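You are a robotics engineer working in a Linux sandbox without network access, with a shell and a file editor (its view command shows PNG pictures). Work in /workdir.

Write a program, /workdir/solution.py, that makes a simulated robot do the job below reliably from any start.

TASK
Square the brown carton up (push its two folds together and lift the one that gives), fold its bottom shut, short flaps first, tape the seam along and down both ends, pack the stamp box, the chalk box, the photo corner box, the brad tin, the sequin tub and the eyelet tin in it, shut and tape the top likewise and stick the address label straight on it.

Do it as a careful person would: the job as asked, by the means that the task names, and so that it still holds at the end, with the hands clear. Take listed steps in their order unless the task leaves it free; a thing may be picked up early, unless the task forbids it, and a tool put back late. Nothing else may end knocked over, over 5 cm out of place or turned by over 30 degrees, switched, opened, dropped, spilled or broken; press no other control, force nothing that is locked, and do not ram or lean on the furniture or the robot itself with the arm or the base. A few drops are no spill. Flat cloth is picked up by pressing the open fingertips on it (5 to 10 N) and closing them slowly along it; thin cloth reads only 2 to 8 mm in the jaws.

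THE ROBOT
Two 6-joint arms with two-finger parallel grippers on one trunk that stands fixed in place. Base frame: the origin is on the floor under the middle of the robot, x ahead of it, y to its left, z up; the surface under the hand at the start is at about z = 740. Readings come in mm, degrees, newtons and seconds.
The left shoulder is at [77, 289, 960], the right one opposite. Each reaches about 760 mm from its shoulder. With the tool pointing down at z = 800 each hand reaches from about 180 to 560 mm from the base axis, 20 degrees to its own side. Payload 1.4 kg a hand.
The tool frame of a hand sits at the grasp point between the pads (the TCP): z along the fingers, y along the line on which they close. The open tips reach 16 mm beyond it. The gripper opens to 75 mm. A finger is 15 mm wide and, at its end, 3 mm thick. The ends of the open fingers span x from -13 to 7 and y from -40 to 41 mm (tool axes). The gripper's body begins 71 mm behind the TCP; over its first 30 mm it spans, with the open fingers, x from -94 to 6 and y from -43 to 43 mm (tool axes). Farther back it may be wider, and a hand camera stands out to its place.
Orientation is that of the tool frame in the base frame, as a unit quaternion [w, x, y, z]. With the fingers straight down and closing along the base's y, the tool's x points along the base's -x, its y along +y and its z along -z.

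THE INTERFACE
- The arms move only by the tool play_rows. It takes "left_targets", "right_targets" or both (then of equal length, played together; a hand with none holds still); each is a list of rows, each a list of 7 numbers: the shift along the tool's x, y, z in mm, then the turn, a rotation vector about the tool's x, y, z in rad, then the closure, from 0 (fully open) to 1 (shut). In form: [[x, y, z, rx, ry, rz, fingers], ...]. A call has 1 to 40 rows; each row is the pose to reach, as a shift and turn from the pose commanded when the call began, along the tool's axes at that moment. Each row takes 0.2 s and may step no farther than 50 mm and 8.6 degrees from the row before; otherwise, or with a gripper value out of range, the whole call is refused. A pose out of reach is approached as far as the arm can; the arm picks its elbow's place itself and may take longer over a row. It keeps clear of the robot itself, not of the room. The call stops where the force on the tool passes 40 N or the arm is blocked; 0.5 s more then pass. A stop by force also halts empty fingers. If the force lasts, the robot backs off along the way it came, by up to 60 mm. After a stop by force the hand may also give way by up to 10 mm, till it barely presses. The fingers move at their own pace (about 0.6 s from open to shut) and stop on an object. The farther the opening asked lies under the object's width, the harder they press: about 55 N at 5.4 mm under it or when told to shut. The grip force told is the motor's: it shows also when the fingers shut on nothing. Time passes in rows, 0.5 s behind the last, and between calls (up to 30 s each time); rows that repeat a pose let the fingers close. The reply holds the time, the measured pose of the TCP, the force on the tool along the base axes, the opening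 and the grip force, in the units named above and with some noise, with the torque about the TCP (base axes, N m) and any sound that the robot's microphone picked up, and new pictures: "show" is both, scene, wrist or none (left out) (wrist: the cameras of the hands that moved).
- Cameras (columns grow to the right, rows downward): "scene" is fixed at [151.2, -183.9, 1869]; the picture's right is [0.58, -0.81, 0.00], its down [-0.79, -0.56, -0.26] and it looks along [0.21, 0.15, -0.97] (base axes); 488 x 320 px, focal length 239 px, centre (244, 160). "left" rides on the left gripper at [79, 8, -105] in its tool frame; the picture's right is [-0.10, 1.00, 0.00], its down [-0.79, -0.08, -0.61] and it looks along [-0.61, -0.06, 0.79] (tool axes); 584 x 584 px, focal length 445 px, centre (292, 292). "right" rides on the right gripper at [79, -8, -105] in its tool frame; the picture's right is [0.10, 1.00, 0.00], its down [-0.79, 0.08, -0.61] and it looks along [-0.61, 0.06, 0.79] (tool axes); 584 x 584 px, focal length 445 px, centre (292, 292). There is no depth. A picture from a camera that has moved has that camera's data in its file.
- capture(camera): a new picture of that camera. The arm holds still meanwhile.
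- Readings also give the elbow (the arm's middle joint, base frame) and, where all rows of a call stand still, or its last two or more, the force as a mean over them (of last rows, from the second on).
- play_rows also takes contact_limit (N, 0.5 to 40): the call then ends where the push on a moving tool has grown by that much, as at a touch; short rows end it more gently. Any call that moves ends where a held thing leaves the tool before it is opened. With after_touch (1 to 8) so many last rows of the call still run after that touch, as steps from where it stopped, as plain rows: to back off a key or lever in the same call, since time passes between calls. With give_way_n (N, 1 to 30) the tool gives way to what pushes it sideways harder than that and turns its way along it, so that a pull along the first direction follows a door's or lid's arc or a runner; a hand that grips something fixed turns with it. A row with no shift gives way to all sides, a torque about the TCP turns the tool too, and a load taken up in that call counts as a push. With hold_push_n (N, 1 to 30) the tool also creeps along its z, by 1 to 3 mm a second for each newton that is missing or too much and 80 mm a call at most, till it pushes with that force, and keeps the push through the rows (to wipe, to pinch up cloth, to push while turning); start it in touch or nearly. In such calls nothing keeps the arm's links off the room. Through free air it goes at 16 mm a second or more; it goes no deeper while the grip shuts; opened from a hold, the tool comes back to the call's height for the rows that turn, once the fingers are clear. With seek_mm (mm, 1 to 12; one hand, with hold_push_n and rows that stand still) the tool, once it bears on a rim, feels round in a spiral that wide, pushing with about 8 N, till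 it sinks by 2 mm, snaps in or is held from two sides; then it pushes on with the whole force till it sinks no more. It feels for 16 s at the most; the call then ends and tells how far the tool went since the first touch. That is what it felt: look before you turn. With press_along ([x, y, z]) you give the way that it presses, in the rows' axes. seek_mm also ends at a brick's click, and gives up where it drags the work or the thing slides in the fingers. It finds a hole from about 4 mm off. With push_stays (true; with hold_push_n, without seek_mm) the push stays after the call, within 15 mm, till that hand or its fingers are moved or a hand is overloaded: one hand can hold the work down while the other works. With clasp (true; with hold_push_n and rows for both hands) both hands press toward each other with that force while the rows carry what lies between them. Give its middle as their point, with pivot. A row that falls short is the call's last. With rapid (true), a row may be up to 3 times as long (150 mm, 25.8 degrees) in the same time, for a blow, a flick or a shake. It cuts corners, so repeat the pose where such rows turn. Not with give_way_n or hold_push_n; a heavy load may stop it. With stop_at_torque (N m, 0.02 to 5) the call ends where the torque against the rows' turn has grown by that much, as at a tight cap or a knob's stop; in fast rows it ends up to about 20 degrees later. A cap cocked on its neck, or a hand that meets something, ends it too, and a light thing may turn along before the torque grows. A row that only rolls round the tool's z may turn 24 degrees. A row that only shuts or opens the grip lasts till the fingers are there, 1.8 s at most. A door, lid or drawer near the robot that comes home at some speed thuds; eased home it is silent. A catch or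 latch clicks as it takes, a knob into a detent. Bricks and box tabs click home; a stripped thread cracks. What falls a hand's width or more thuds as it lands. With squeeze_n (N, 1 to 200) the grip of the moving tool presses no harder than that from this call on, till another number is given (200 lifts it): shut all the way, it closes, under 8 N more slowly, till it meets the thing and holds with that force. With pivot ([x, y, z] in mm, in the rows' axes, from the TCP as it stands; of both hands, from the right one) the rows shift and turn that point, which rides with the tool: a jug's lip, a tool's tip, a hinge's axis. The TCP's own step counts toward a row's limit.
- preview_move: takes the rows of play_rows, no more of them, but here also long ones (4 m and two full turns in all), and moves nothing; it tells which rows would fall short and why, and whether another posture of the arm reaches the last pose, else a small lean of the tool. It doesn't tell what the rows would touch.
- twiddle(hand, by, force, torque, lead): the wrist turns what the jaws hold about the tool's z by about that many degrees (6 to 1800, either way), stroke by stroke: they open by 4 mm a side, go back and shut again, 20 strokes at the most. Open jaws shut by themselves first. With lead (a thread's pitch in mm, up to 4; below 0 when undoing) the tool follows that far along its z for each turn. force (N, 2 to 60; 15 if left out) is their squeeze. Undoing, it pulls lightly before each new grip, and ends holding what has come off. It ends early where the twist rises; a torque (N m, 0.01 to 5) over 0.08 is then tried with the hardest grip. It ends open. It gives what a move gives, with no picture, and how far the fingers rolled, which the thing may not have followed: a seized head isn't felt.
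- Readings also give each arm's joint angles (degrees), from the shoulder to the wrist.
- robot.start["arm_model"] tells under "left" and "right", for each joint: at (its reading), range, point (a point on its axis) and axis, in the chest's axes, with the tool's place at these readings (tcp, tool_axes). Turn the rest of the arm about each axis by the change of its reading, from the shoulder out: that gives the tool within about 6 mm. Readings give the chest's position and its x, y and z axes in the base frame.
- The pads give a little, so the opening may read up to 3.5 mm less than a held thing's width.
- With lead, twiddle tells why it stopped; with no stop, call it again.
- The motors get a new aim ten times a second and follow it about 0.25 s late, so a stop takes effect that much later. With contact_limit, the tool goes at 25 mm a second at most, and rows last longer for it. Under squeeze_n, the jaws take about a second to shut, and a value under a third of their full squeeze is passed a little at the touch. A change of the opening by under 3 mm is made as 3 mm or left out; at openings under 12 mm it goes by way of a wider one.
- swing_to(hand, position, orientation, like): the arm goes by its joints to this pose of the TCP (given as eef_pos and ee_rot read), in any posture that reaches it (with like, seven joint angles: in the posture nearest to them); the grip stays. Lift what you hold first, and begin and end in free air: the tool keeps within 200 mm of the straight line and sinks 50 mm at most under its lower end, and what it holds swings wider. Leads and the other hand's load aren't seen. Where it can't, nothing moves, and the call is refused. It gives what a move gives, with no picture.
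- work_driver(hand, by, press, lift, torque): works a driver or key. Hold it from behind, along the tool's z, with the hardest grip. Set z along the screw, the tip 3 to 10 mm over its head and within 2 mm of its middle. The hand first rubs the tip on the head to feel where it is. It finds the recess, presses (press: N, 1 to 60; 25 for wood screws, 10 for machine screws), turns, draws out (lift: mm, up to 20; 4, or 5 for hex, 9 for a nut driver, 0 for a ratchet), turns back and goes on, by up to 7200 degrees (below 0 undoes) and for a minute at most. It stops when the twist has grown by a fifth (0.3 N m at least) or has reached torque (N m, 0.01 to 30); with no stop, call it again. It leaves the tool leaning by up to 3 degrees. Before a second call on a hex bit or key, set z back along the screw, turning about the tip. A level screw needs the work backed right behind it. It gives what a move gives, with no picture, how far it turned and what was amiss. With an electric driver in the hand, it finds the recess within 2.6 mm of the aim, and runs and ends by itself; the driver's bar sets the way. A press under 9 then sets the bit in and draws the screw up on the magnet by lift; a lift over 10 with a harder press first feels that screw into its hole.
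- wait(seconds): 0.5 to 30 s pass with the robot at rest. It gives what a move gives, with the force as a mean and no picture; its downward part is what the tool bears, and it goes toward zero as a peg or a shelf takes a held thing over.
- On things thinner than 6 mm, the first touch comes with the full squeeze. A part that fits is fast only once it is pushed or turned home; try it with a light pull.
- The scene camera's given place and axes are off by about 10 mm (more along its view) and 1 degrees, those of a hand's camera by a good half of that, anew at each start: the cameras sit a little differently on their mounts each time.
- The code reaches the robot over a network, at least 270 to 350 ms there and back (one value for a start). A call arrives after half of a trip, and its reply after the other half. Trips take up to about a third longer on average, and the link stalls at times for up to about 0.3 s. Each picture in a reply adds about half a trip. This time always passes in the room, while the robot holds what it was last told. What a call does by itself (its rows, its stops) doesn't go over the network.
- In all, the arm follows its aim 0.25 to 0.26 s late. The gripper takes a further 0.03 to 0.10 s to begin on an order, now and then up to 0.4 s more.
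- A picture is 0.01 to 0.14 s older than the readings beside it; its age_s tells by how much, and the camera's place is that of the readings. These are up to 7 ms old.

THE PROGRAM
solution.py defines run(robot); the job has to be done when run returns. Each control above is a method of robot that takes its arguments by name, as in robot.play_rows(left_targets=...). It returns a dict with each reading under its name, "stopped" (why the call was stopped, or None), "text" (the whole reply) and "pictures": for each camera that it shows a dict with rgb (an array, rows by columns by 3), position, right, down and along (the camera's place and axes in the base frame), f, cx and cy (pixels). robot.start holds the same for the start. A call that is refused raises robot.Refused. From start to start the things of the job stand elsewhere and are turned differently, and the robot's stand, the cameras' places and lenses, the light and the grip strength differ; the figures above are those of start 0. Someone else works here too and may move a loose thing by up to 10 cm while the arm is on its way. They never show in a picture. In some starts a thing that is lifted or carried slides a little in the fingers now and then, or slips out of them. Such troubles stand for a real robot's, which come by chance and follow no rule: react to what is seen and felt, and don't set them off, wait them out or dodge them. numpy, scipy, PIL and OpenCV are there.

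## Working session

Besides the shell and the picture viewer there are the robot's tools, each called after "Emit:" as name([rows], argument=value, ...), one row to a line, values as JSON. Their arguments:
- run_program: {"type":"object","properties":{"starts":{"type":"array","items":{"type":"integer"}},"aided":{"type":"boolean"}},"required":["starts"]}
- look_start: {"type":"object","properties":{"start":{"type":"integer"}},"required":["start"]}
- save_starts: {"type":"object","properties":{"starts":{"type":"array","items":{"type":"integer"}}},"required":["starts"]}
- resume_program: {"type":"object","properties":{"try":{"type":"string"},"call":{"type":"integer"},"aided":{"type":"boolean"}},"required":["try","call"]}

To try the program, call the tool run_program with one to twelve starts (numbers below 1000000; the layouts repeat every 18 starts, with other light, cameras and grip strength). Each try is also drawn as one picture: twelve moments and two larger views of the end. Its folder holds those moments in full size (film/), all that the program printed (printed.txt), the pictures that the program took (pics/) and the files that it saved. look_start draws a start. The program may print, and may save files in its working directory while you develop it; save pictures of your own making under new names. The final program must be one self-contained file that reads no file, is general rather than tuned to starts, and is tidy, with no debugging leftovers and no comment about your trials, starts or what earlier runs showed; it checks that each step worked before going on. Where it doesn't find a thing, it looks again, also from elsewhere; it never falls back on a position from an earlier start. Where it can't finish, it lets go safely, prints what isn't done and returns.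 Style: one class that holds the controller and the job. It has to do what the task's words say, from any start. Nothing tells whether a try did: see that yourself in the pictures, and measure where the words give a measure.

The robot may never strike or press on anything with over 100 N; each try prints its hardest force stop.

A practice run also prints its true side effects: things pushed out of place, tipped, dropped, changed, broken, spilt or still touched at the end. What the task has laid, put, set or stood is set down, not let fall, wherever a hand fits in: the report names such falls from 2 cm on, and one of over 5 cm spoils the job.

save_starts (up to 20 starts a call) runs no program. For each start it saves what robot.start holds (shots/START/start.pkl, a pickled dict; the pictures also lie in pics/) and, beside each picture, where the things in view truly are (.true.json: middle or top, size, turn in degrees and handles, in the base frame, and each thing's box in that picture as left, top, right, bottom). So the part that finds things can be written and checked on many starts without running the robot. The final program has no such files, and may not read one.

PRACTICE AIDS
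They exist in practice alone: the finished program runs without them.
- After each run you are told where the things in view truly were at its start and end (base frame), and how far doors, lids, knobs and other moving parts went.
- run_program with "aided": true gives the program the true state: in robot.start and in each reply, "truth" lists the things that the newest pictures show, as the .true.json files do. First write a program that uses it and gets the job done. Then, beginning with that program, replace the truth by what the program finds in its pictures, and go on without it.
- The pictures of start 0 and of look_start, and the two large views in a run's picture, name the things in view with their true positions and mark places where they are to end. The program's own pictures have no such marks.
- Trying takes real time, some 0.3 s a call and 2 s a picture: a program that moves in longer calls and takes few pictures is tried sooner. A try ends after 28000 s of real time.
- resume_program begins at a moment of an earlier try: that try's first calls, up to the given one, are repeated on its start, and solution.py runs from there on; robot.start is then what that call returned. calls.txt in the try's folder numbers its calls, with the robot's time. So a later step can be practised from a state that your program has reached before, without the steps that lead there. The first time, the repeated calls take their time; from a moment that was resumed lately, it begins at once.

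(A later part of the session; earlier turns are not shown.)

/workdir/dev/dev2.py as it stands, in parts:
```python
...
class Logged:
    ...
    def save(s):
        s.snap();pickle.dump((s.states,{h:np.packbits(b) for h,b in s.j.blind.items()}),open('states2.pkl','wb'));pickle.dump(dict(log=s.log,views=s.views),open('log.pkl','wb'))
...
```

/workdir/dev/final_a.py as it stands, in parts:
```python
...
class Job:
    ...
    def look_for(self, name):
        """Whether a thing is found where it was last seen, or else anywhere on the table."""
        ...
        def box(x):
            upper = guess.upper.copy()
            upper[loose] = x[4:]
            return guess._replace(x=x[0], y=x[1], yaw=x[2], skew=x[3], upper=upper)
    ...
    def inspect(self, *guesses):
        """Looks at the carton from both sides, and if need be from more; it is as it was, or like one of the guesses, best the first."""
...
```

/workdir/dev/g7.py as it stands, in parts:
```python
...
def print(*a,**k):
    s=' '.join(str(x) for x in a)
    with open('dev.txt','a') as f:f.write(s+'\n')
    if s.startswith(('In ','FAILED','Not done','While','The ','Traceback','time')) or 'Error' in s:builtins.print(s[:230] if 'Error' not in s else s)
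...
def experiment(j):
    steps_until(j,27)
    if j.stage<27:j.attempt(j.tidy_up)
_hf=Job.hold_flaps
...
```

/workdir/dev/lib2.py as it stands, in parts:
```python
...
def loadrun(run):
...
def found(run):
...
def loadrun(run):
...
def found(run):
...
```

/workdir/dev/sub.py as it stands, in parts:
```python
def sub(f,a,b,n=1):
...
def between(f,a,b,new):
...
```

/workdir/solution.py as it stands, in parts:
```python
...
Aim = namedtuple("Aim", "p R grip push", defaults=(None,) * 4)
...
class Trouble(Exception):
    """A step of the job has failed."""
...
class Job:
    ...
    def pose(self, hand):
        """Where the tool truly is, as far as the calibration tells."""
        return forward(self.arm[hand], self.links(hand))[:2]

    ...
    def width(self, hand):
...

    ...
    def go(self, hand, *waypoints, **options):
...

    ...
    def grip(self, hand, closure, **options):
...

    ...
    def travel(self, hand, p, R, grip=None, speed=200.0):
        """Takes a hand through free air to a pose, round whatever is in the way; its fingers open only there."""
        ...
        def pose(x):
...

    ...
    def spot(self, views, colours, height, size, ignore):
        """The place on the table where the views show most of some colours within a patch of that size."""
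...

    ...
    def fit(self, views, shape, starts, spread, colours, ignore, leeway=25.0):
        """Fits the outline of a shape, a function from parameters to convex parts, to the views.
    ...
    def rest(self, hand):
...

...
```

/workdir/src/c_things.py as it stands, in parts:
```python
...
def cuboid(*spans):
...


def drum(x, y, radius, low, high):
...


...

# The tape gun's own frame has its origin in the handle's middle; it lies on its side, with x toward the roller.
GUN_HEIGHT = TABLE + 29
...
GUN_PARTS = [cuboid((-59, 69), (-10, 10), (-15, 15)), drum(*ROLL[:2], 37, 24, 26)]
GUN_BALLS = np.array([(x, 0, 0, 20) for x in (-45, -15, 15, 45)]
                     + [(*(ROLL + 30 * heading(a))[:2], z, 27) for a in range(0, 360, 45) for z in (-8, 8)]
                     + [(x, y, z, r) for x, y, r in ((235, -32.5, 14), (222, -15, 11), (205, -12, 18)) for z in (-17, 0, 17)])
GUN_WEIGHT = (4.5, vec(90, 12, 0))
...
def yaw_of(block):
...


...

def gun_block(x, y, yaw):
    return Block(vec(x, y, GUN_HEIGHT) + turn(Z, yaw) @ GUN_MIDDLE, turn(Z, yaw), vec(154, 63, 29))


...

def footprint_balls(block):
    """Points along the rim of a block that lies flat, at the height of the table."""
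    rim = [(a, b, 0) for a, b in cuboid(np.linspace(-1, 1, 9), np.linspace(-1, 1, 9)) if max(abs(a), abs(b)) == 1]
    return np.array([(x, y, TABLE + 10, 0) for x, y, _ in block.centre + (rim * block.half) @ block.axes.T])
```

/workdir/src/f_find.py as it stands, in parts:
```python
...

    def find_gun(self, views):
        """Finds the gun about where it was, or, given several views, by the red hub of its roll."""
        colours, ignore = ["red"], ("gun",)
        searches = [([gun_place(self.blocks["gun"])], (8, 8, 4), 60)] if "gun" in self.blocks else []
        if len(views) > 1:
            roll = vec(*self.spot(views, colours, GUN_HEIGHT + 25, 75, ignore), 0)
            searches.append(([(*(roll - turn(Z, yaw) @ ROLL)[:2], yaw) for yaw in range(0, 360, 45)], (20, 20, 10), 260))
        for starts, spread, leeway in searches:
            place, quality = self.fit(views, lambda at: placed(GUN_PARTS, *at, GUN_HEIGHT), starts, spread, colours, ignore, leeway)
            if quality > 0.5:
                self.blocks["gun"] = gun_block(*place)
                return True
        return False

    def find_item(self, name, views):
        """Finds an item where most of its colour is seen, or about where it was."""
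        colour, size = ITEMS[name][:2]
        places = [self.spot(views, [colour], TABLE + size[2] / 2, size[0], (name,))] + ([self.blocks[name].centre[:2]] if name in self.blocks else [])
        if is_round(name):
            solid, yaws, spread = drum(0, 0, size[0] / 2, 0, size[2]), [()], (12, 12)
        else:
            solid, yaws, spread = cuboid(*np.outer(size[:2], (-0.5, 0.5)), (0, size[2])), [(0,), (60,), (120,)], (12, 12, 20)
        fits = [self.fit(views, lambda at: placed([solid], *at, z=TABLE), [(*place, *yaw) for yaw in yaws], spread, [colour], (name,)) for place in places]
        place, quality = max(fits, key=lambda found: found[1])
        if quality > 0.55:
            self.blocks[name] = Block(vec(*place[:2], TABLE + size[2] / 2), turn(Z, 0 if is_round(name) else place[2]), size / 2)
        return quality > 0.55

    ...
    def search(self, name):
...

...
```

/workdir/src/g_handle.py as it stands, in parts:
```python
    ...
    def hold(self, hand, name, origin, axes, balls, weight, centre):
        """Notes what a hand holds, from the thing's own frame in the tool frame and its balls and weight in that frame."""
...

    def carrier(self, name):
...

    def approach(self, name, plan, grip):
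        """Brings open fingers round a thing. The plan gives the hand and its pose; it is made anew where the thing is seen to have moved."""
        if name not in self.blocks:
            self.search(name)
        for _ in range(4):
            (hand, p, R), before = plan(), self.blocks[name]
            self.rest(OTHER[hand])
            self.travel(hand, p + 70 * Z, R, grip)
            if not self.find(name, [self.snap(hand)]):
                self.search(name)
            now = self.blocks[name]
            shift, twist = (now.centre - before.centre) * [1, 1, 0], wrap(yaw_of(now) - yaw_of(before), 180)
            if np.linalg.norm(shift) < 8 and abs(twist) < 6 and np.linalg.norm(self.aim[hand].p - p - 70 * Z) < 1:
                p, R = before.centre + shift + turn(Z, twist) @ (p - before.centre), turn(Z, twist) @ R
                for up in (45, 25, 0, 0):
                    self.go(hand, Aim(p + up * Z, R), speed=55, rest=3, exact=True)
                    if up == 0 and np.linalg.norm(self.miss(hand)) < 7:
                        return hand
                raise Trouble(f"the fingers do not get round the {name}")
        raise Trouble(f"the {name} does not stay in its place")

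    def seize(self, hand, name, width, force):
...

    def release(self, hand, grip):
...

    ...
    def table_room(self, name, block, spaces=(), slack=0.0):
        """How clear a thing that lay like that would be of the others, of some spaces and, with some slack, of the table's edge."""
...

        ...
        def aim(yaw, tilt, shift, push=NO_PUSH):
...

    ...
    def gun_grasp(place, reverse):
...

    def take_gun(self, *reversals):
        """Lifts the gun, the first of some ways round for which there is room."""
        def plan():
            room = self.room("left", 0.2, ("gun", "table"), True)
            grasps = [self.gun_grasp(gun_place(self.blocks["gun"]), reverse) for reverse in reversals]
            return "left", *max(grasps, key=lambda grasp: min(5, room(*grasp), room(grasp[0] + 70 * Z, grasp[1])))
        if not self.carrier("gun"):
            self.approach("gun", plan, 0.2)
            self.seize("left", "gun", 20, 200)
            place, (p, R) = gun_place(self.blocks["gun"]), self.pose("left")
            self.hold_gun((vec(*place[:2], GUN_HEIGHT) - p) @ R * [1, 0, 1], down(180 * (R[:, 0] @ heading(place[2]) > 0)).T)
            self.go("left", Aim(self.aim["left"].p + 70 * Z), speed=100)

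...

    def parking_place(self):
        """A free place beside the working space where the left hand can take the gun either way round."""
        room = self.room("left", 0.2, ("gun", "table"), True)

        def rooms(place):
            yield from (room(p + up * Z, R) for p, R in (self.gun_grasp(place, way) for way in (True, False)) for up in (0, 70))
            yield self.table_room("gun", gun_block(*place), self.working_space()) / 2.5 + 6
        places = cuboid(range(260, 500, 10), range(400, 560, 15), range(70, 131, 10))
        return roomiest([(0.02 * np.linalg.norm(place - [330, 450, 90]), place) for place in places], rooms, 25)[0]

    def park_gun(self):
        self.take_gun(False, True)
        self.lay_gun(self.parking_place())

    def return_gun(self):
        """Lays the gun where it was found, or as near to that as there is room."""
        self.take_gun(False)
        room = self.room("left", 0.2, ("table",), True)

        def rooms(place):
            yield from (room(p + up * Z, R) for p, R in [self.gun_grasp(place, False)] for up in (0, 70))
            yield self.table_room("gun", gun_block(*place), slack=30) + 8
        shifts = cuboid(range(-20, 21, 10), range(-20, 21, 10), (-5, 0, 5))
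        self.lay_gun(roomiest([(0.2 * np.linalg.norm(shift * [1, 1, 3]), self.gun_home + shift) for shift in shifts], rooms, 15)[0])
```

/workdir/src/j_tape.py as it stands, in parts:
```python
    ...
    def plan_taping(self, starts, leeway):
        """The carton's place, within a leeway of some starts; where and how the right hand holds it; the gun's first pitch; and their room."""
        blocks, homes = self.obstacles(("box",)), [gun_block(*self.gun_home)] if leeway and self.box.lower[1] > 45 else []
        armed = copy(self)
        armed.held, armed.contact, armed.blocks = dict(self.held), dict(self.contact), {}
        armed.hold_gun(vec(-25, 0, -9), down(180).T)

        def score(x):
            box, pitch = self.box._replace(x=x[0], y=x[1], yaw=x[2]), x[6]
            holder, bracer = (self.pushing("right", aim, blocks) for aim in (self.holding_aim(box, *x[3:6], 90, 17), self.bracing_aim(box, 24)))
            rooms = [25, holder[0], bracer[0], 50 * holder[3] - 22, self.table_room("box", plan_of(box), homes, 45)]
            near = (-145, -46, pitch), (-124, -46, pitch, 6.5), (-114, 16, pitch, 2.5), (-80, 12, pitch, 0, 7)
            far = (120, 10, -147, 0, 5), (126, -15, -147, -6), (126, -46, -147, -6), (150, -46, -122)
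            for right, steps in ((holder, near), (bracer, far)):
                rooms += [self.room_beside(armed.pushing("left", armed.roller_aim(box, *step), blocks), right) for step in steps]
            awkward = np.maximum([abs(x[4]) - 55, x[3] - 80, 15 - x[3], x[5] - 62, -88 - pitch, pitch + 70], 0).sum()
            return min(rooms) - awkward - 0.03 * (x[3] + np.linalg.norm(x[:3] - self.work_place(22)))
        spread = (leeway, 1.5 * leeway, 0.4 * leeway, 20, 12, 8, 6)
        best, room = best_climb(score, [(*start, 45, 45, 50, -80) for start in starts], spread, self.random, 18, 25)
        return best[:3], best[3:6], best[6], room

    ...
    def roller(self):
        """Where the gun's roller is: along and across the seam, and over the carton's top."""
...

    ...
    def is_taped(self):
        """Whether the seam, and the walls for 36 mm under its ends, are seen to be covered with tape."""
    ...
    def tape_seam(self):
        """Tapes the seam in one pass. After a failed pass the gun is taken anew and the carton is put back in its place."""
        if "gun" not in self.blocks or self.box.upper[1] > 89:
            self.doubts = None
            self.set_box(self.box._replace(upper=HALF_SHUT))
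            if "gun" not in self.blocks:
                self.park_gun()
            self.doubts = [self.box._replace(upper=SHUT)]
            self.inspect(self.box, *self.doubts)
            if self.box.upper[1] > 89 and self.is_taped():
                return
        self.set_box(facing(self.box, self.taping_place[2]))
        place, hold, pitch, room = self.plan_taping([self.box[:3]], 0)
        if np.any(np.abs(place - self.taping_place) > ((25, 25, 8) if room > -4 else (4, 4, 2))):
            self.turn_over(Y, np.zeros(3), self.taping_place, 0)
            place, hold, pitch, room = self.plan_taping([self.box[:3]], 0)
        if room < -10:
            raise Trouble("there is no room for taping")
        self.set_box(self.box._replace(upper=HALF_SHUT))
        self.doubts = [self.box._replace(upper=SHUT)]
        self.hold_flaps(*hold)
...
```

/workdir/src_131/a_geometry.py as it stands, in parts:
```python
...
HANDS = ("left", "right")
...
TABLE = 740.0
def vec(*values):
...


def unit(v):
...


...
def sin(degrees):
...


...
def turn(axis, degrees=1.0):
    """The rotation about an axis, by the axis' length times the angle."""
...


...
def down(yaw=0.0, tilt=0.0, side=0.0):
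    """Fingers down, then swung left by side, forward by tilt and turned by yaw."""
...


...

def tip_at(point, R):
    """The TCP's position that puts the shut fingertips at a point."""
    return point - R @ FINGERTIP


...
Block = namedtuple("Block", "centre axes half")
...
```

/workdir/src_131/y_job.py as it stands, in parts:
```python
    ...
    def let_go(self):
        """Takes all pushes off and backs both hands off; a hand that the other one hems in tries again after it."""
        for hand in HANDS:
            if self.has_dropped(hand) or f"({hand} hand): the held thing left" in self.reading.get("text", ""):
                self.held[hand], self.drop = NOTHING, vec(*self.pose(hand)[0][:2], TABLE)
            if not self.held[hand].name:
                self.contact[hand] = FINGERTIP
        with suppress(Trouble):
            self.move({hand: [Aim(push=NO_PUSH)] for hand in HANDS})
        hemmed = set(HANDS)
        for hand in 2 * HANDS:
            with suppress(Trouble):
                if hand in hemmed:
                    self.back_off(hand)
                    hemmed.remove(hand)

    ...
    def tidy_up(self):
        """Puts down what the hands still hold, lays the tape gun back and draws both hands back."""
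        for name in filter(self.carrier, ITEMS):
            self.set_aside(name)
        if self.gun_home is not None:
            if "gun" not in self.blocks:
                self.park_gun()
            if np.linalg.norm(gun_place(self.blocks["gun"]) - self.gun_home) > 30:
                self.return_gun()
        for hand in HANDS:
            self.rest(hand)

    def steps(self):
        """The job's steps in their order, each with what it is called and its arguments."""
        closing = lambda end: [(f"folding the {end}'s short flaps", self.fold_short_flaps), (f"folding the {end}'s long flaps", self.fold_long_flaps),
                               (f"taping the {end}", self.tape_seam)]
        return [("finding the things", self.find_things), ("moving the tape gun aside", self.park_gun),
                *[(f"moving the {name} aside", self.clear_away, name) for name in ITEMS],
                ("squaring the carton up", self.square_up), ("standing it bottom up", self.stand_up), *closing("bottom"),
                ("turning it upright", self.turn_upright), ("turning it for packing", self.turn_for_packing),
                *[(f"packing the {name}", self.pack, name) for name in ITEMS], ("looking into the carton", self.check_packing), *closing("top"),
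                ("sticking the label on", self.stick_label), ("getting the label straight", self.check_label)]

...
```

```bash
cd /workdir; python - <<'E'
from PIL import Image
import glob
f=sorted(glob.glob('runs/142_start109/pics/*left.png'));g=sorted(glob.glob('runs/142_start117/pics/*left.png'))
print(len(f),len(g),f[-12:],g[-30:])
fs=f[-9:-1:2]+g[-24:-4:5]
W=Image.new('RGB',(4*390,2*390))
for i,x in enumerate(fs):W.paste(Image.open(x).resize((390,390)),(i%4*390,i//4*390))
W.save('v/a.png');print(fs)
E
```

```text
170 56 ['runs/142_start109/pics/960_left.png', 'runs/142_start109/pics/962_left.png', 'runs/142_start109/pics/964_left.png', 'runs/142_start109/pics/966_left.png', 'runs/142_start109/pics/968_left.png', 'runs/142_start109/pics/970_left.png', 'runs/142_start109/pics/973_left.png', 'runs/142_start109/pics/975_left.png', 'runs/142_start109/pics/992_left.png', 'runs/142_start109/pics/994_left.png', 'runs/142_start109/pics/996_left.png', 'runs/142_start109/pics/998_left.png'] ['runs/142_start117/pics/328_left.png', 'runs/142_start117/pics/330_left.png', 'runs/142_start117/pics/345_left.png', 'runs/142_start117/pics/347_left.png', 'runs/142_start117/pics/350_left.png', 'runs/142_start117/pics/352_left.png', 'runs/142_start117/pics/354_left.png', 'runs/142_start117/pics/356_left.png', 'runs/142_start117/pics/358_left.png', 'runs/142_start117/pics/361_left.png', 'runs/142_start117/pics/363_left.png', 'runs/142_start117/pics/365_left.png', 'runs/142_start117/pics/367_left.png', 'runs/142_start117/pics/369_left.png', 'runs/142_start117/pics/387_left.png', 'runs/142_start117/pics/399_left.png', 'runs/142_start117/pics/411_left.png', 'runs/142_start117/pics/424_left.png', 'runs/142_start117/pics/435_left.png', 'runs/142_start117/pics/448_left.png', 'runs/142_start117/pics/459_left.png',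 'runs/142_start117/pics/470_left.png', 'runs/142_start117/pics/482_left.png', 'runs/142_start117/pics/492_left.png', 'runs/142_start117/pics/502_left.png', 'runs/142_start117/pics/513_left.png', 'runs/142_start117/pics/523_left.png', 'runs/142_start117/pics/533_left.png', 'runs/142_start117/pics/544_left.png', 'runs/142_start117/pics/554_left.png']
['runs/142_start109/pics/966_left.png', 'runs/142_start109/pics/970_left.png', 'runs/142_start109/pics/975_left.png', 'runs/142_start109/pics/994_left.png', 'runs/142_start117/pics/354_left.png', 'runs/142_start117/pics/365_left.png', 'runs/142_start117/pics/411_left.png', 'runs/142_start117/pics/470_left.png']
```

View /workdir/v/a.png

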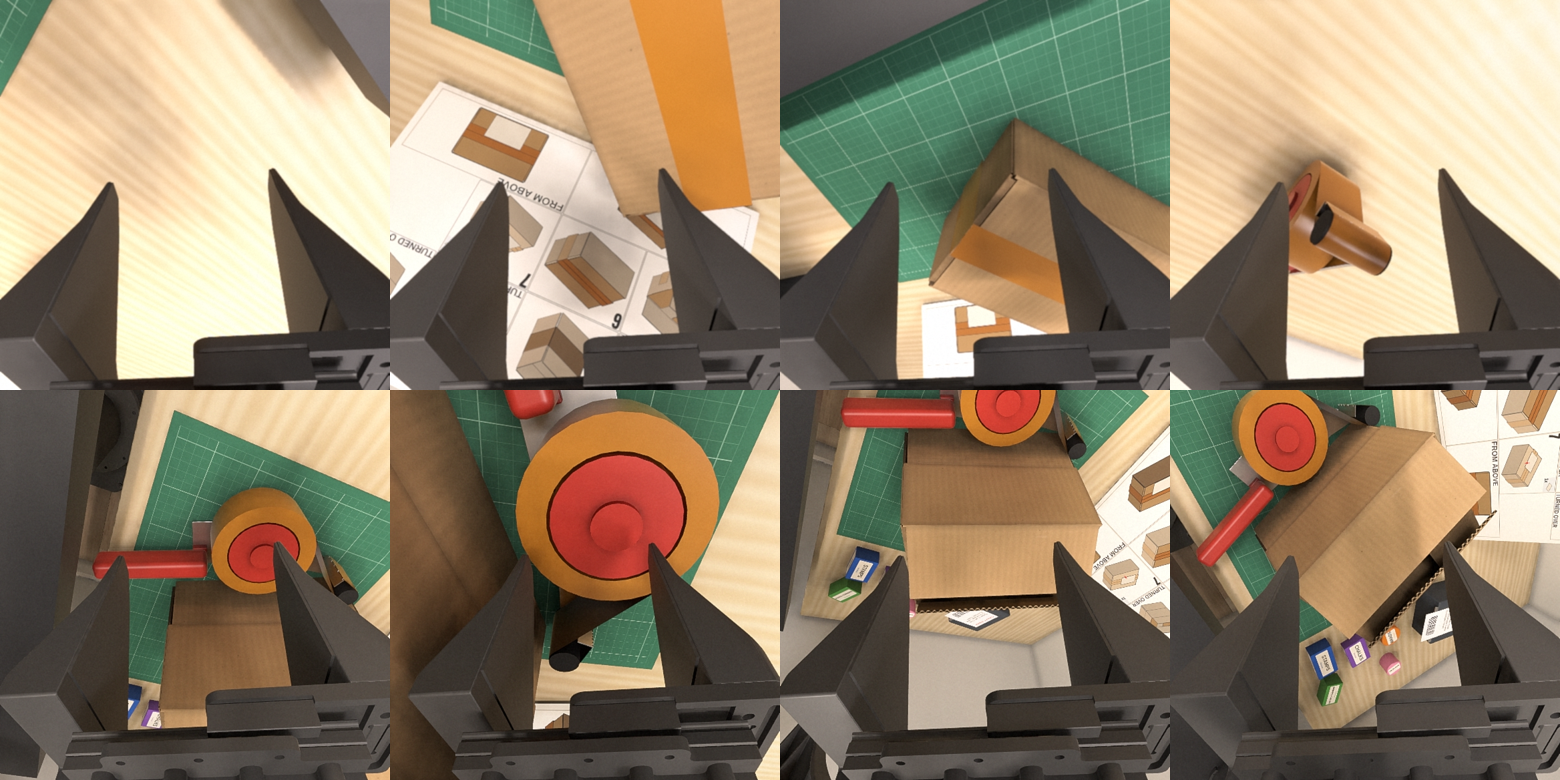

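```bash
cd /workdir; for r in 123_start3 131_start65 131_start67; do echo $r; grep -E "^(In |FAILED|time)" runs/$r/printed.txt | cut -c1-120 | head -8; done; cd dev; cat lib2.py | head -30 | cut -c1-200; cat > c25.py <<'E'
exec(open('lib2.py').read())
for run in ('123_start3','131_start65','131_start67'):
    L=loadrun(run)[0]['log']
    for n,l in enumerate(L):
        if 'held thing left' in str(l[2].get('stopped')):
            print(run,n,np.round(l[2]['left_eef_pos']),l[2]['left_width'],[ (round(x[2]['left_width'],1),x[2]['left_grasp_force']) for x in L[n-3:n]],[s for s in l[2]['text'].split('\n') if s.startswith('heard')])
            for m in range(n,len(L)):
                t=[x for x in L[m][2].get('truth',[]) if x['name']=='red tape gun']
                if t:print('  ',m,{k:np.round(v,1) if not isinstance(v,(str,dict)) else v for k,v in t[0].items() if k!='name' and 'box' not in k});break
E
OMP_NUM_THREADS=1 python c25.py 2>&1 | cut -c1-500
```

```text
123_start3
In stand_up, the carton is not as it should be.
In stand_up, the carton is not as it should be.
In tape_seam, a move was stopped (a pose was out of reach).
In tape_seam, a move was stopped (stopped in row 22 (left hand): the held thing left the tool; the commanded pose is now
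In tape_seam, the left hand finds no way to [ 305. -225.  801.].
In tape_seam, the left hand finds no way to [ 289. -226.  790.].
In tape_seam, the left hand finds no way to [ 321. -244.  827.].
FAILED 24 taping the top
131_start65
In pack, the photo corner box is not between the fingers.
In tape_seam, a move was stopped (stopped in row 6 (left hand): the held thing left the tool; the commanded pose is now 
time 2202.1
131_start67
In tape_seam, the tape does not run out along the seam.
In tape_seam, a move was stopped (stopped in row 23 (left hand): the held thing left the tool; the commanded pose is now
time 2175.8
import pickle,glob,sys,time
exec(compile(''.join(open(f).read() for f in sorted(glob.glob('/workdir/src/[a-y]_*.py'))+['/workdir/dev/dev2.py']),'ALL','exec'))
class Dry:
    Refused=RuntimeError
    def __init__(s,start):
        s.start=start;s.pics=start.get('pictures');s.r={k:v for k,v in start.items() if k not in('pictures','arm_model')};s.n=0;s.cmd={};s.q={};s.T={}
        for h in HANDS:
            w,x,y,z=start[h+'_ee_rot'];s.cmd[h]=(A(*start[h+'_eef_pos']),Rotation.from_quat([x,y,z,w]).as_matrix());s.q[h]=inverse(RATED[h],*s.cmd[h])[0]
    def play_rows(s,**k):
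        s.n+=1
        for h in HANDS:
            if h+'_targets' in k:
                p0,R0=s.cmd[h]
                for r in np.array(k[h+'_targets']):
                    p,R=p0+R0@r[:3],R0@Rotation.from_rotvec(r[3:6]).as_matrix();qc=inverse(RATED[h],p,R)[0]-DROOP;L=lag_limit(qc)-BACKLASH;s.q[h]=np.clip(s.q[h],qc-L,qc+L)
                s.cmd[h]=(p,R);s.put(h,r[6]);n=len(k[h+'_targets'])
        s.r['time']+=n*.2+.8
        return dict(s.r,stopped=None,text='',pictures={})
    def put(s,h,grip):
        p,R=forward(RATED[h],s.q[h])[:2];x,y,z,w=Rotation.from_matrix(R).as_quat();q=np.degrees(s.q[h])*([-1,1,1,1,1,-1] if h=='left' else [1,1,1,1,-1,1])+[0,0,90,0,90,0]
        s.r.update({h+'_eef_pos':list(p),h+'_ee_rot':[w,x,y,z],h+'_joint angles':list(np.insert(q,2,0)),h+'_width':75*(1-grip)})
    def swing_to(s,**k):return s.capture()
    def capture(s,**k):s.n+=1;return dict(s.r,stopped=None,text='',pictures=s.pics)
    def wait(s,seconds):s.r['time']+=seconds;return s.capture()
def dry(n):return Job(Dry(pickle.load(open(f'/workdir/shots/{n}/start.pkl','rb'))))
def loadrun(run):
    d=glob.glob(f'/workdir/runs/{run}*')[0];L=pickle.load(open(d+'/log.pkl','rb'));S,blind=pickle.load(open(d+'/states2.pkl','rb'));return L,S,blind
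def job_at(run,idx=-1):
    L,S,blind=loadrun(run);r=dict(L['log'][0][2])
    for l in (L['log'][:idx+1] if idx>=0 else L['log']):r.update(l[2])
123_start3 770 [422. 452. 850.] 0.0 [(22.0, 55.9), (22.0, 55.9), (22.0, 56.3)] []
   770 {'centre': array([471., 496., 769.]), 'size': array([307., 125.,  58.]), 'yaw': np.float64(106.0), 'tilt': np.int64(0), 'foot_top_z': array([740., 798.]), 'handles': array([[513., 411., 769.]])}
131_start65 671 [371. 499. 846.] 0.0 [(59.9, 0.0), (59.9, 0.1), (21.9, 55.1)] []
   671 {'centre': array([358., 546., 769.]), 'size': array([307., 125.,  58.]), 'yaw': np.float64(102.0), 'tilt': np.int64(0), 'foot_top_z': array([740., 798.]), 'handles': array([[395., 459., 769.]])}
131_start67 330 [449. 426. 880.] 0.0 [(21.8, 56.3), (21.8, 56.4), (21.8, 55.7)] ['heard: snap']
   330 {'centre': array([528., 419., 769.]), 'size': array([307., 125.,  58.]), 'yaw': np.float64(125.0), 'tilt': np.int64(0), 'foot_top_z': array([740., 798.]), 'handles': array([[596., 352., 769.]])}
```

```bash
cd /workdir; grep -n "def roomiest" -A20 src/*.py | sed 's/^src\/[a-z_]*.py-[0-9]*-//'; for f in down placed drum yaw_of cuboid hand_balls opening; do grep -h -A7 "^def $f(" src/*.py | sed '/^$/,$d'; done; grep -h -A12 "^COLOURS" src/*.py | sed '/^$/,$d'; grep -h -A14 "    def rest(" src/*.py | sed '/^$/,$d';  grep -h -A3 "    def busy(" src/*.py | sed '/^$/,$d'; grep -n "GUN_HEIGHT\|gun_place\|gun_block\|hold_gun\|GUN_PARTS" src/*.py | cut -d: -f1,2 | tr '\n' ' '; cat dev/sub.py; sed -n 30,60p dev/lib2.py | cut -c1-220
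```

```text
src/a_geometry.py:95:def roomiest(options, rooms, enough=30.0):
    """Of (cost, option) pairs, the option whose least room, up to enough, outweighs its cost most; and that room."""
    best, top, best_room = None, -np.inf, -np.inf
    for cost, option in sorted(options, key=lambda pair: pair[0]):
        least, worth = enough, enough - cost
        for room in rooms(option) if worth > top else ():
            least = min(least, room)
            worth = min(least, 6 * least - 20) - cost
            if worth <= top:
                break
        if worth > top:
            best, top, best_room = option, worth, least
    return best, best_room


def settle(misses, start, leeway, scales):
    """Parameters that shrink the misses, with ever less regard for far ones, each within its leeway of the start."""
    x = start = np.array(start, float)
    stiffness = 1 / np.array(leeway, float) ** 2
    for scale in scales:
        miss = misses(x)
def down(yaw=0.0, tilt=0.0, side=0.0):
    """Fingers down, then swung left by side, forward by tilt and turned by yaw."""
    return turn(Z, yaw) @ turn(-Y, tilt) @ turn(X, side) @ np.diag([-1.0, 1.0, -1.0])
def placed(parts, x, y, yaw=0.0, z=0.0):
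    R = turn(Z, yaw)
    return [part @ R.T + [x, y, z] for part in parts]
def drum(x, y, radius, low, high):
    return np.array([vec(x, y, z) + radius * heading(a) for a in range(0, 360, 15) for z in (low, high)])
def yaw_of(block):
    return np.degrees(np.arctan2(block.axes[1, 0], block.axes[0, 0]))
def cuboid(*spans):
    return np.array(list(product(*spans)), float)
def hand_balls(grip):
    """The gripper as balls (x, y, z, radius) in the tool frame."""
    finger = [(1, 0, 11, 5), (-5, 1, -3, 8), (-4, 2, -22, 10), (-24, 2, -22, 10), (-6, 6, -42, 12),
              (-30, 6, -42, 12), (-52, 7, -48, 11)] + [(x, 16, -62, 9) for x in (-87, -66, -45, -24, -2)]
    balls = [(x, side * (37.5 * (1 - grip) + out), z, r) for side in (-1, 1) for x, out, z, r in finger]
    balls += [(x, y, -78, 15) for x in (-8, -44, -80) for y in (-28, 0, 28)] + [(-80, 0, -103, 15)]
    balls += [(-44, 0, z, 30) for z in (-105, -135, -166)] + [(x, 0, -123, 8) for x in (5, 25, 45, 65)]
    return np.array(balls + [(86, 8, -118, 15), (86, -8, -118, 15)], float)
def opening(width):
    """The closure that opens the fingers to a width."""
    return max(0.0, 1 - width / 75)
COLOURS = {"mat": (26, 120, 200, 20), "wood": (12, 29, 300, 28), "card": (30.5, 50, 303, 13), "tape": (50, 190, 301, 11),
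           "blue": (35, 190, 127, 20), "purple": (35, 190, 60, 18), "lime": (45, 190, 235, 13), "pink": (30, 90, 19, 13),
           "orange": (66, 190, 303, 9), "yellow": (62, 190, 280, 11), "red": (60, 190, 350, 14)}
MAT_TINT = vec(-56, -20.5)
MAT_TOP, MAT_HALF = 741.0, vec(159.5, 219.7)
EDGE_BEFORE_MAT, EDGE_BEYOND_MAT, WALL_BESIDE_MAT = 190.0, 560.0, 580.0
    def rest(self, hand):
        place = vec(260, SIDE[hand] * 340, 965)
        if not self.busy(hand) and np.linalg.norm(self.aim[hand].p - place) > 15:
            self.travel(hand, place, down(0, -5))
    def busy(self, hand):
        return bool(self.held[hand].name or self.aim[hand].push.any())
src/c_things.py:48 src/c_things.py:50 src/c_things.py:139 src/c_things.py:140 src/c_things.py:143 src/f_find.py:13 src/f_find.py:15 src/f_find.py:18 src/f_find.py:20 src/f_find.py:84 src/g_handle.py:217 src/g_handle.py:223 src/g_handle.py:228 src/g_handle.py:229 src/g_handle.py:232 src/g_handle.py:239 src/g_handle.py:244 src/g_handle.py:254 src/g_handle.py:269 src/j_tape.py:39 src/j_tape.py:42 src/y_job.py:56 def sub(f,a,b,n=1):
    f='/workdir/src/'+f;s=open(f).read();assert s.count(a)==n,(f,a,s.count(a));open(f,'w').write(s.replace(a,b))
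def between(f,a,b,new):
    f='/workdir/src/'+f;s=open(f).read();i=s.index(a);k=s.index(b,i) if b else len(s);open(f,'w').write(s[:i]+new+s[k:])
    for l in (L['log'][:idx+1] if idx>=0 else L['log']):r.update(l[2])
    j=Job(Dry(r));restore(j,S[(round(r['time'],1),)+tuple(np.round(r['left_eef_pos']))+tuple(np.round(r['right_eef_pos']))],blind)
    for h in HANDS:j.robot.cmd[h]=forward(RATED[h],j.command[h])[:2]
    return j
def truths(L):return {t['name'].replace('brown carton ','').replace('brown ',''):t for l in L['log'] for t in l[2].get('truth',[])}
def project(j,v,P):
    eye,ax=j.camera(v);s=(np.atleast_2d(P)-eye)@ax;f,cx,cy=v.lens
    return s[:,:2]/np.maximum(s[:,2:],1e-3)*f+[cx-.5,cy-.5],s[:,2]
EDG=[(a,b) for a in range(8) for b in range(a) if bin(a^b).count('1')==1]
def overlay(j,v,blocks=None,parts=(),mask=None):
    im=v.rgb.copy()
    if mask:m=j.mask(v,mask);im[m&~ndimage.binary_erosion(m)]=(255,0,255)
    for n,b in (j.blocks if blocks is None else blocks).items():
        if n=='table':continue
        C=corners(b)
        for a,c in EDG:
            uv,z=project(j,v,np.linspace(C[a],C[c],30));uv=uv[z>30]
            if len(uv)>1:cv2.polylines(im,[np.round(np.clip(uv,-3000,3000)*8).astype(np.int32)],False,(0,255,255),1,cv2.LINE_AA,3)
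    for p in parts:
        uv,z=project(j,v,p)
        if z.min()>20:cv2.polylines(im,[np.round(cv2.convexHull(uv.astype(np.float32))*8).astype(np.int32)],True,(0,0,255),1,cv2.LINE_AA,3)
    return im
def show(ims,cols=3,scale=.7,out='/workdir/v/a.png'):
    ims=[cv2.resize(i,None,fx=scale,fy=scale,interpolation=cv2.INTER_AREA) for i in ims];ims+=[ims[0]*0]*(-len(ims)%cols)
    cv2.imwrite(out,np.vstack([np.hstack(ims[i:i+cols]) for i in range(0,len(ims),cols)])[...,::-1])
def alltruth(run):
    L,_,_=loadrun(run);return truths(L)
def views_of(run):return [rich(v[1]) for v in loadrun(run)[0]['views']]
def found(run):
    "job after the survey, with all things found (cached)"
    import os
```

```bash
cd /workdir; cp solution.py dev/final_b.py; cp -r src src_142; cd dev; cat > e1.py <<'E'
from sub import *
between('c_things.py',"# The tape gun's own frame","GUN_BALLS =",'''# The tape gun's own frame has its origin in the handle's middle, with x toward the roller. Its place is x, y, yaw and a roll
# about the handle: it belongs on its plate, but after a fall it may rest on its back, its belly or its hub.
GUN_HEIGHT, GUN_RESTS = TABLE + 29, (0, -90, 90, 180)
ROLL, ROLLER, GUN_MIDDLE = vec(130, 27, 0), vec(235, -32.5, 0), vec(93.5, 18, 0)
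HANDLE = cuboid((-59, 69), (-10, 10), (-15, 15))
GUN_RED, GUN_BODY = [HANDLE, drum(*ROLL[:2], 37, 24, 26)], [HANDLE, drum(*ROLL[:2], 53.5, -24, 24)]
GUN_HULL = np.vstack([*GUN_BODY, drum(*ROLLER[:2], 12, -29, 25), ROLL + 29 * Z])
''')
between('c_things.py',"def gun_block(","def footprint_balls",'''def gun_block(x, y, yaw, roll=0.0):
    axes = turn(Z, yaw) @ turn(-Y, max(6.7 * sin(roll), -21.4 * sin(roll))) @ turn(X, roll)
    return Block(vec(x, y, TABLE - (GUN_HULL @ axes[2]).min()) + axes @ GUN_MIDDLE, axes, vec(154, 63, 29))


def on_gun(block, points=np.zeros(3)):
    return block.centre + (points - GUN_MIDDLE) @ block.axes.T


def gun_place(block):
    return vec(*on_gun(block)[:2], yaw_of(block))


def gun_roll(block):
    return round(np.degrees(np.arctan2(*block.axes[2, 1:])))


''')
between('f_find.py',"    def find_gun(","    def find_item",'''    def fit_gun(self, views, roll, starts, spread, leeway):
        """The gun that fits the views best at a roll, and how well it does."""
        parts, colours = (GUN_RED, ["red"]) if roll == 0 else (GUN_BODY, ["red", "tape"])
        place, quality = self.fit(views, lambda at: [on_gun(gun_block(*at, roll), part) for part in parts], starts, spread, colours, ("gun",), leeway)
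        return gun_block(*place, roll), quality

    def find_gun(self, views):
        """Finds the gun about where it was, or, given several views, where most red is seen, however it has come to rest."""
        last = self.blocks.get("gun")
        fits = [self.fit_gun(views, gun_roll(last), [gun_place(last)], (8, 8, 4), 60)] if last else []
        red = self.spot(views, ["red"], GUN_HEIGHT + 25, 75, ("gun",))
        for roll in GUN_RESTS if len(views) > 1 else ():
            if all(quality < 0.75 for _, quality in fits):
                starts = [(*(red - on_gun(gun_block(0, 0, yaw, roll), part)[:2]), yaw) for yaw in range(0, 360, 45) for part in (ROLL, 0 * X)]
                fits.append(self.fit_gun(views, roll, starts, (20, 20, 10), 260))
        block, quality = max(fits, key=lambda found: found[1], default=(None, 0))
        if quality > 0.5:
            self.blocks["gun"] = block
        return quality > 0.5

''')
sub('g_handle.py',"self.travel(hand, p + 70 * Z, R, grip)","self.travel(hand, p + 70 * way_out(R), R, grip)")
sub('g_handle.py',"self.aim[hand].p - p - 70 * Z) < 1","self.aim[hand].p - p - 70 * way_out(R)) < 1")
sub('g_handle.py',"self.go(hand, Aim(p + up * Z, R), speed=55","self.go(hand, Aim(p + up * way_out(R), R), speed=55")
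sub('a_geometry.py',"def tip_at(point, R):",'''def way_out(R):
    """The steepest way up that leads along the inner faces of a tool's fingers."""
    return unit(Z - R[2, 1] * R[:, 1])


def tip_at(point, R):''')
between('g_handle.py',"    def take_gun(","    def parking_place",'''    def plan_gun_grasp(self, *reversals):
        """The left hand's pose for taking the gun, the first of some ways round for which there is room; and that room."""
        gun, room = self.blocks["gun"], self.room("left", 0.2, ("gun", "table"), True)
        grasps = [self.gun_grasp(gun_place(gun), reverse) for reverse in reversals]
        rooms = [min(5, room(p, R), room(p + 70 * Z, R)) for p, R in grasps]
        return grasps[np.argmax(rooms)], max(rooms) if gun_roll(gun) == 0 else -np.inf

    def take_gun(self, *reversals):
        def plan():
            grasp, room = self.plan_gun_grasp(*reversals)
            if room < -5:
                raise Trouble("the gun lies badly")
            return "left", *grasp
        if not self.carrier("gun"):
            self.approach("gun", plan, 0.2)
            self.seize("left", "gun", 20, 200)
            gun, R = self.blocks["gun"], self.pose("left")[1]
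            self.lift_gun("left", down(180 * (R[:, 0] @ gun.axes[:, 0] > 0)).T)

    def hold_gun(self, hand, origin, axes):
        self.hold(hand, "gun", origin, axes, GUN_BALLS, *GUN_WEIGHT)
        self.contact[hand] = origin + axes @ ROLLER

    def lift_gun(self, hand, axes):
        p, R = self.pose(hand)
        self.hold_gun(hand, (on_gun(self.blocks["gun"]) - p) @ R * [1, 0, 1], axes)
        self.go(hand, Aim(self.aim[hand].p + 70 * Z), speed=100)

    def lay_gun(self, place):
        hand, gun = self.carrier("gun"), gun_block(*place)
        held = self.held[hand]
        R = gun.axes @ held.axes.T
        p = on_gun(gun) - R @ held.origin
        self.travel(hand, p + 50 * Z, R, speed=150)
        self.go(hand, Aim(p + 2 * Z), speed=60, exact=True)
        self.held[hand] = held._replace(weight=0.0)
        self.go(hand, Aim(p - 2 * Z), speed=40)
        self.blocks["gun"] = gun
        self.release(hand, 0.2 if abs(R[2, 1]) < 0.2 else 0.35)
        self.go(hand, Aim(p + 70 * way_out(R)), speed=100)

    def plan_gun_move(self, rolls):
        """A hand, any grasp on the gun's handle, and a free place to which that brings the gun, at the first of some rolls that it can."""
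        gun, grasps = self.blocks["gun"], []
        rooms = {hand: self.room(hand, 0.35, ("gun",), True) for hand in HANDS}
        for hand, along, reverse, tilt, side in product(HANDS, (35, 10, -15, -40), (0, 180), range(-45, 46, 15), range(-45, 46, 15)):
            R, middle = turn(gun.axes[:, 0], side) @ down(yaw_of(gun) + reverse, tilt), on_gun(gun, along * X)
            p = middle + np.clip((middle[2] - TABLE - 5 - np.abs(R[2, :2]) @ (10, 27)) / -R[2, 2] - 16, -8, 8) * R[:, 2]
            room = min(rooms[hand](p, R) + 8, rooms[hand](p + 70 * way_out(R), R), 15)
            if room > 3:
                cost = 0.1 * (abs(tilt) + abs(side) - along) + 8 * (hand == "right") - room + 3 * self.random.random()
                grasps.append((cost, hand, (p - on_gun(gun)) @ gun.axes, gun.axes.T @ R))
        places = [place for place in cuboid(range(260, 580, 40), range(120, 560, 40), range(0, 360, 30))
                  if self.table_room("gun", gun_block(*place)) > 35 and max(rooms["left"](*self.gun_grasp(place, way)) for way in (False, True)) > -3]
        places.sort(key=lambda place: np.linalg.norm(place[:2] - [350, 450]) + 100 * self.random.random())
        for roll, (_, hand, point, axes) in product(rolls, sorted(grasps, key=lambda grasp: grasp[0])):
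            for place in places if gun_block(0, 0, 0, roll).axes[2] @ axes[:, 2] < -0.2 else ():
                laid = gun_block(*place, roll)
                p, R = on_gun(laid, point), laid.axes @ axes
                if rooms[hand](p, R) > -5 and min(rooms[hand](p + 50 * Z, R), rooms[hand](p + 70 * way_out(R), R)) > 5:
                    return hand, point, axes, (*place, roll)
        raise Trouble("the gun is out of reach")

    def move_gun(self, rolls=(0, -30, 30, -55, 55, -90, 90, 180)):
        """Brings a gun that lies badly to a free place, rolled as far toward its plate as the hand can turn; the rest it tips by itself."""
        hand, point, axes, place = self.plan_gun_move(rolls)
        self.approach("gun", lambda: (hand, on_gun(self.blocks["gun"], point), self.blocks["gun"].axes @ axes), 0.35)
        self.grip(hand, 1.0, squeeze_n=200)
        if not 13 < self.width(hand) < 42:
            raise Trouble("the gun is not between the fingers")
        self.lift_gun(hand, axes.T)
        self.lay_gun(place)
        self.drop = vec(*self.blocks.pop("gun").centre[:2], TABLE)
        self.search("gun")

''')
sub('g_handle.py','''    def park_gun(self):
        self.take_gun(False, True)
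''','''    def is_parked(self):
        return "gun" in self.blocks and self.plan_gun_grasp(True)[1] > -5 and gun_place(self.blocks["gun"])[1] > 340

    def park_gun(self):
        for _ in range(4):
            if not self.carrier("gun"):
                if "gun" not in self.blocks:
                    self.search("gun")
                if self.plan_gun_grasp(False, True)[1] < 0:
                    self.move_gun()
        self.take_gun(False, True)
''')
sub('j_tape.py',"armed.hold_gun(vec(","armed.hold_gun(\"left\", vec(")
E
python e1.py; grep -n "^def sin\|^def cos\|^sin\|^cos" ../src/*.py; grep -n "def footprint_balls" -A4 ../src/c_things.py; cat t2.py | cut -c1-200 | head -60
```

```text
../src/a_geometry.py:35:def sin(degrees):
../src/a_geometry.py:39:def cos(degrees):
159:def footprint_balls(block):
160-    """Points along the rim of a block that lies flat, at the height of the table."""
161-    rim = [(a, b, 0) for a, b in cuboid(np.linspace(-1, 1, 9), np.linspace(-1, 1, 9)) if max(abs(a), abs(b)) == 1]
162-    return np.array([(x, y, TABLE + 10, 0) for x, y, _ in block.centre + (rim * block.half) @ block.axes.T])
exec(open('lib2.py').read())
J=[(r,found(int(r))) for r in sys.argv[3:]];make_dry();a,b=int(sys.argv[1]),int(sys.argv[2])
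Job.pinch.__globals__['DRY']=1;_w=Job.width;Job.width=lambda j,h:max(_w(j,h),3)
def srch(j,n):pass
Job.search=srch;Job.heard=lambda j,s:True
_pt=Job.plan_taping
def pt(j,s,l):
    _c=climb;R=[]
    def c(*a):r=_c(*a);R.append(r[1]);return r
    globals()['climb']=c
    try:x=_pt(j,s,l)
    finally:globals()['climb']=_c
    if 1:NOTE.append(f"tape{x[0].round()} r{x[3]:.0f}".replace('.','').replace('  ',' '))
    return x
Job.plan_taping=pt
for nm in('shift_item','set_aside'):
    def w(f,nm=nm):
        def g(j,n,*a):NOTE.append(nm[:5]+":"+n[:2]);return f(j,n,*a)
        return g
    setattr(Job,nm,w(getattr(Job,nm)))
_rm=roomiest
def roomiest(o,r,*a):
    import inspect
    x=_rm(o,r,*a)
    if inspect.stack()[1].function=='hold_flaps':NOTE.append(f'press{x[0]}r{x[1]:.0f}')
    return x
_pl=Job.plan_label
def pl(j):o=_pl(j);NOTE.append(f'label{o}');return o
Job.plan_label=pl
import os
if os.environ.get('TR'):TRACE.append(float(os.environ['TR']))
for r,j in J:
    NOTE=[];t0=time.time()
    for i,(tag,f,*args) in enumerate(j.steps()+[('gun',j.tidy_up)]):
        if i==0:continue
        fn=f'cache/dry{r}_{i}.pkl'
        if i<a:continue
        if i==a and a>1:
            st,rd,cmd,q=pickle.load(open(fn,'rb'));j.__dict__.update(rich(pickle.loads(st)));j.reading=rd;j.robot.r=dict(rd);j.robot.cmd=cmd;j.robot.q=q
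        pickle.dump((dump(j),{k:v for k,v in j.reading.items() if k not in('pictures','arm_model')},j.robot.cmd,j.robot.q),open(fn,'wb'))
        if i>b:break
        AUD.clear()
        try:f(*args);e=''
        except Trouble as x:
            e=' TROUBLE '+str(x)+str([t.name for t in traceback.extract_tb(x.__traceback__)][1:-2])
        low={k[:5]:round(v) for k,v in AUD.items() if v<(1 if k=='joint' else 4 if k in ITEMS or k in('gun','feeder') else 8) and not(args and k==args[0]) and not(k=='gun' and 'gun' in f.__name__+tag 
        if low or e:NOTE.append(f"<{i} {f.__name__[:12]} {low or ''}{e}>".replace("'",''))
        if e:break
    print(r,*NOTE,f"{j.reading['time']:.0f}s cpu{time.time()-t0:.0f}",flush=True)
    for k in {str(t[0]) for t in TRACE[1:]}:print('    ',k,min([t[1:] for t in TRACE[1:] if str(t[0])==k]))
    del TRACE[1:]
```

```bash
cd /workdir/dev; cat > e2.py <<'E'
from sub import *
between('g_handle.py',"    def move_gun(","    def parking_place",'''    def move_gun(self, rolls=(0, -30, 30, -55, 55, -90, 90, 180)):
        """Brings a gun that lies badly to a free place, rolled as far toward its plate as the hand can turn; the rest it tips by itself."""
        if not self.carrier("gun"):
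            hand, point, axes, self.gun_goal = self.plan_gun_move(rolls)
            self.approach("gun", lambda: (hand, on_gun(self.blocks["gun"], point), self.blocks["gun"].axes @ axes), 0.35)
            self.grip(hand, 1.0, squeeze_n=200)
            if not 13 < self.width(hand) < 42:
                raise Trouble("the gun is not between the fingers")
            self.lift_gun(hand, axes.T)
        self.lay_gun(self.gun_goal)
        self.drop = vec(*self.blocks.pop("gun").centre[:2], TABLE)

''')
between('g_handle.py',"    def park_gun(","    def return_gun",'''    def park_gun(self):
        if self.carrier("gun") and self.gun_goal is not None:
            self.move_gun()
        for _ in range(0 if self.carrier("gun") else 5):
            if "gun" not in self.blocks:
                self.search("gun")
            if self.plan_gun_grasp(False, True)[1] > -5:
                break
            self.move_gun()
        self.take_gun(False, True)
        self.lay_gun(self.parking_place())

    def keep_gun_parked(self):
        if not self.is_parked():
            self.park_gun()
            self.inspect()

''')
sub('g_handle.py','''            self.approach("gun", plan, 0.2)
''','''            self.gun_goal = None
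            self.approach("gun", plan, 0.2)
''')
sub('j_tape.py','''        if "gun" not in self.blocks or self.box.upper[1] > 89:''','''        if not self.is_parked() or self.box.upper[1] > 89:''')
sub('j_tape.py','''            if "gun" not in self.blocks:
                self.park_gun()
''','''            if self.carrier("gun"):
                self.park_gun()
            elif "gun" not in self.blocks:
                self.look_for("gun")
''')
sub('j_tape.py','''            if self.box.upper[1] > 89 and self.is_taped():
                return
''','''            if self.box.upper[1] > 89 and self.is_taped():
                return
            self.keep_gun_parked()
''')
between('y_job.py',"        if self.gun_home is not None:","        for hand in HANDS:\n            self.rest(hand)",'''        gun = self.blocks.get("gun")
        if self.gun_home is not None and (not gun or gun_roll(gun) or np.linalg.norm(gun_place(gun) - self.gun_home) > 30):
            if not self.is_parked():
                self.park_gun()
            self.return_gun()
''')
sub('y_job.py','''*closing("bottom"),
                ("turning it upright"''','''*closing("bottom"),
                ("keeping the tape gun out of the way", self.keep_gun_parked), ("turning it upright"''')
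E
python e2.py; grep -n "gun_home" ../src/d_motion.py; sed -i 's/steps_until(j,27)/steps_until(j,28)/; s/j.stage<27/j.stage<28/' g7.py; grep -n "def make_dry" -A32 lib2.py | cut -c1-200
```

```text
58:        self.mat = self.box = self.gun_home = self.label = self.taping_place = None
68:def make_dry():
69-    Job.snap=lambda j,h:None;Job.find=lambda j,n,v:True;Job.miss=lambda j,h:np.zeros(3);Job.heard=lambda j,s:True
70-    Job.touch_point=lambda j,h:j.aim[h].p+j.aim[h].R@j.contact[h]
71-    def insp(j,*g):
72-        g=g[0] if g else j.box
73-        for h in HANDS:
74-            if not j.busy(h):j.face(h,middle_of(g),430,-SIDE[h]*50,55)
75-        j.set_box(g)
76-    Job.inspect=insp;Job.seize=lambda j,h,n,w,f:j.grip(h,1.0)
77-    Job.is_taped=lambda j:len([j.look(*s) or 0 for s in [('right',top_of(j.box)-114*heading(j.box.yaw)-40*Z,300,j.box.yaw+20,50),('left',top_of(j.box)+114*heading(j.box.yaw)-40*Z,280,j.box.yaw-125,
78-    Job.check_packing=lambda j:[j.blocks.pop(n) for n in ITEMS];Job.follow_near_end=lambda j,p:j.set_box(j.box._replace(upper=SHUT))
79-    def fl(j):
80-        j.nl=getattr(j,'nl',0)+1;j.look('left',top_of(j.box),300,-50,65);return vec(*top_of(j.box)[:2],j.box.yaw) if j.nl>1 else None
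81-    Job.find_laid_label=fl
82-    Job.roller=lambda j:(j.touch_point('left')-top_of(j.box))@turn(Z,j.box.yaw)-(20*Z if (j.touch_point('left')-top_of(j.box))@heading(j.box.yaw)>120 and j.aim['left'].push[2]<-4 else 0)
83-    play=Job.play
84-    def audited(j,paths,**k):
85-        rows={h:j.commands(h,p) for h,p in paths.items()}
86-        names=[n for n in j.blocks if not n.startswith(('box','table'))]
87-        for i in range(1,len(next(iter(rows.values())))):
88-            B={};C={}
89-            for h in HANDS:
90-                c,_,a=rows[h][i] if h in rows else (j.command[h],0,j.aim[h]);q,r=inverse(j.arm[h],a.p,a.R)
91-                B[h]=arm_balls(j.arm[h],q,np.vstack([hand_balls(a.grip),j.held[h].balls]));C[h]=arm_balls(RATED[h],c,hand_balls(a.grip))
92-                if h in rows:
93-                    AUD['joint']=min(AUD.get('joint',99),r);AUD['robot']=min(AUD.get('robot',99),gap_to_robot(j.arm[h],B[h]))
94-                    for n in names:AUD[n]=min(AUD.get(n,99),gap_to_blocks(B[h],stacked([j.blocks[n]])))
95-            AUD['arms']=min(AUD.get('arms',99),gap_between(*B.values()));AUD['cmd']=min(AUD.get('cmd',99),gap_between(*C.values())-30)
96-            if TRACE and gap_between(*C.values())-30<TRACE[0]:
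97-                D=cdist(C['left'][:,:3],C['right'][:,:3])-C['left'][:,3:]-C['right'][:,3];import inspect
98-                kk=([f.function for f in inspect.stack()[1:7] if f.function not in('move','go','both','play','<module>')][:2],j.robot.n)
99-                TRACE.append((kk,round(D.min()),[int(x) for x in np.unravel_index(D.argmin(),D.shape)],round(gap_between(*B.values()))))
100-        return play(j,paths,**k)
```

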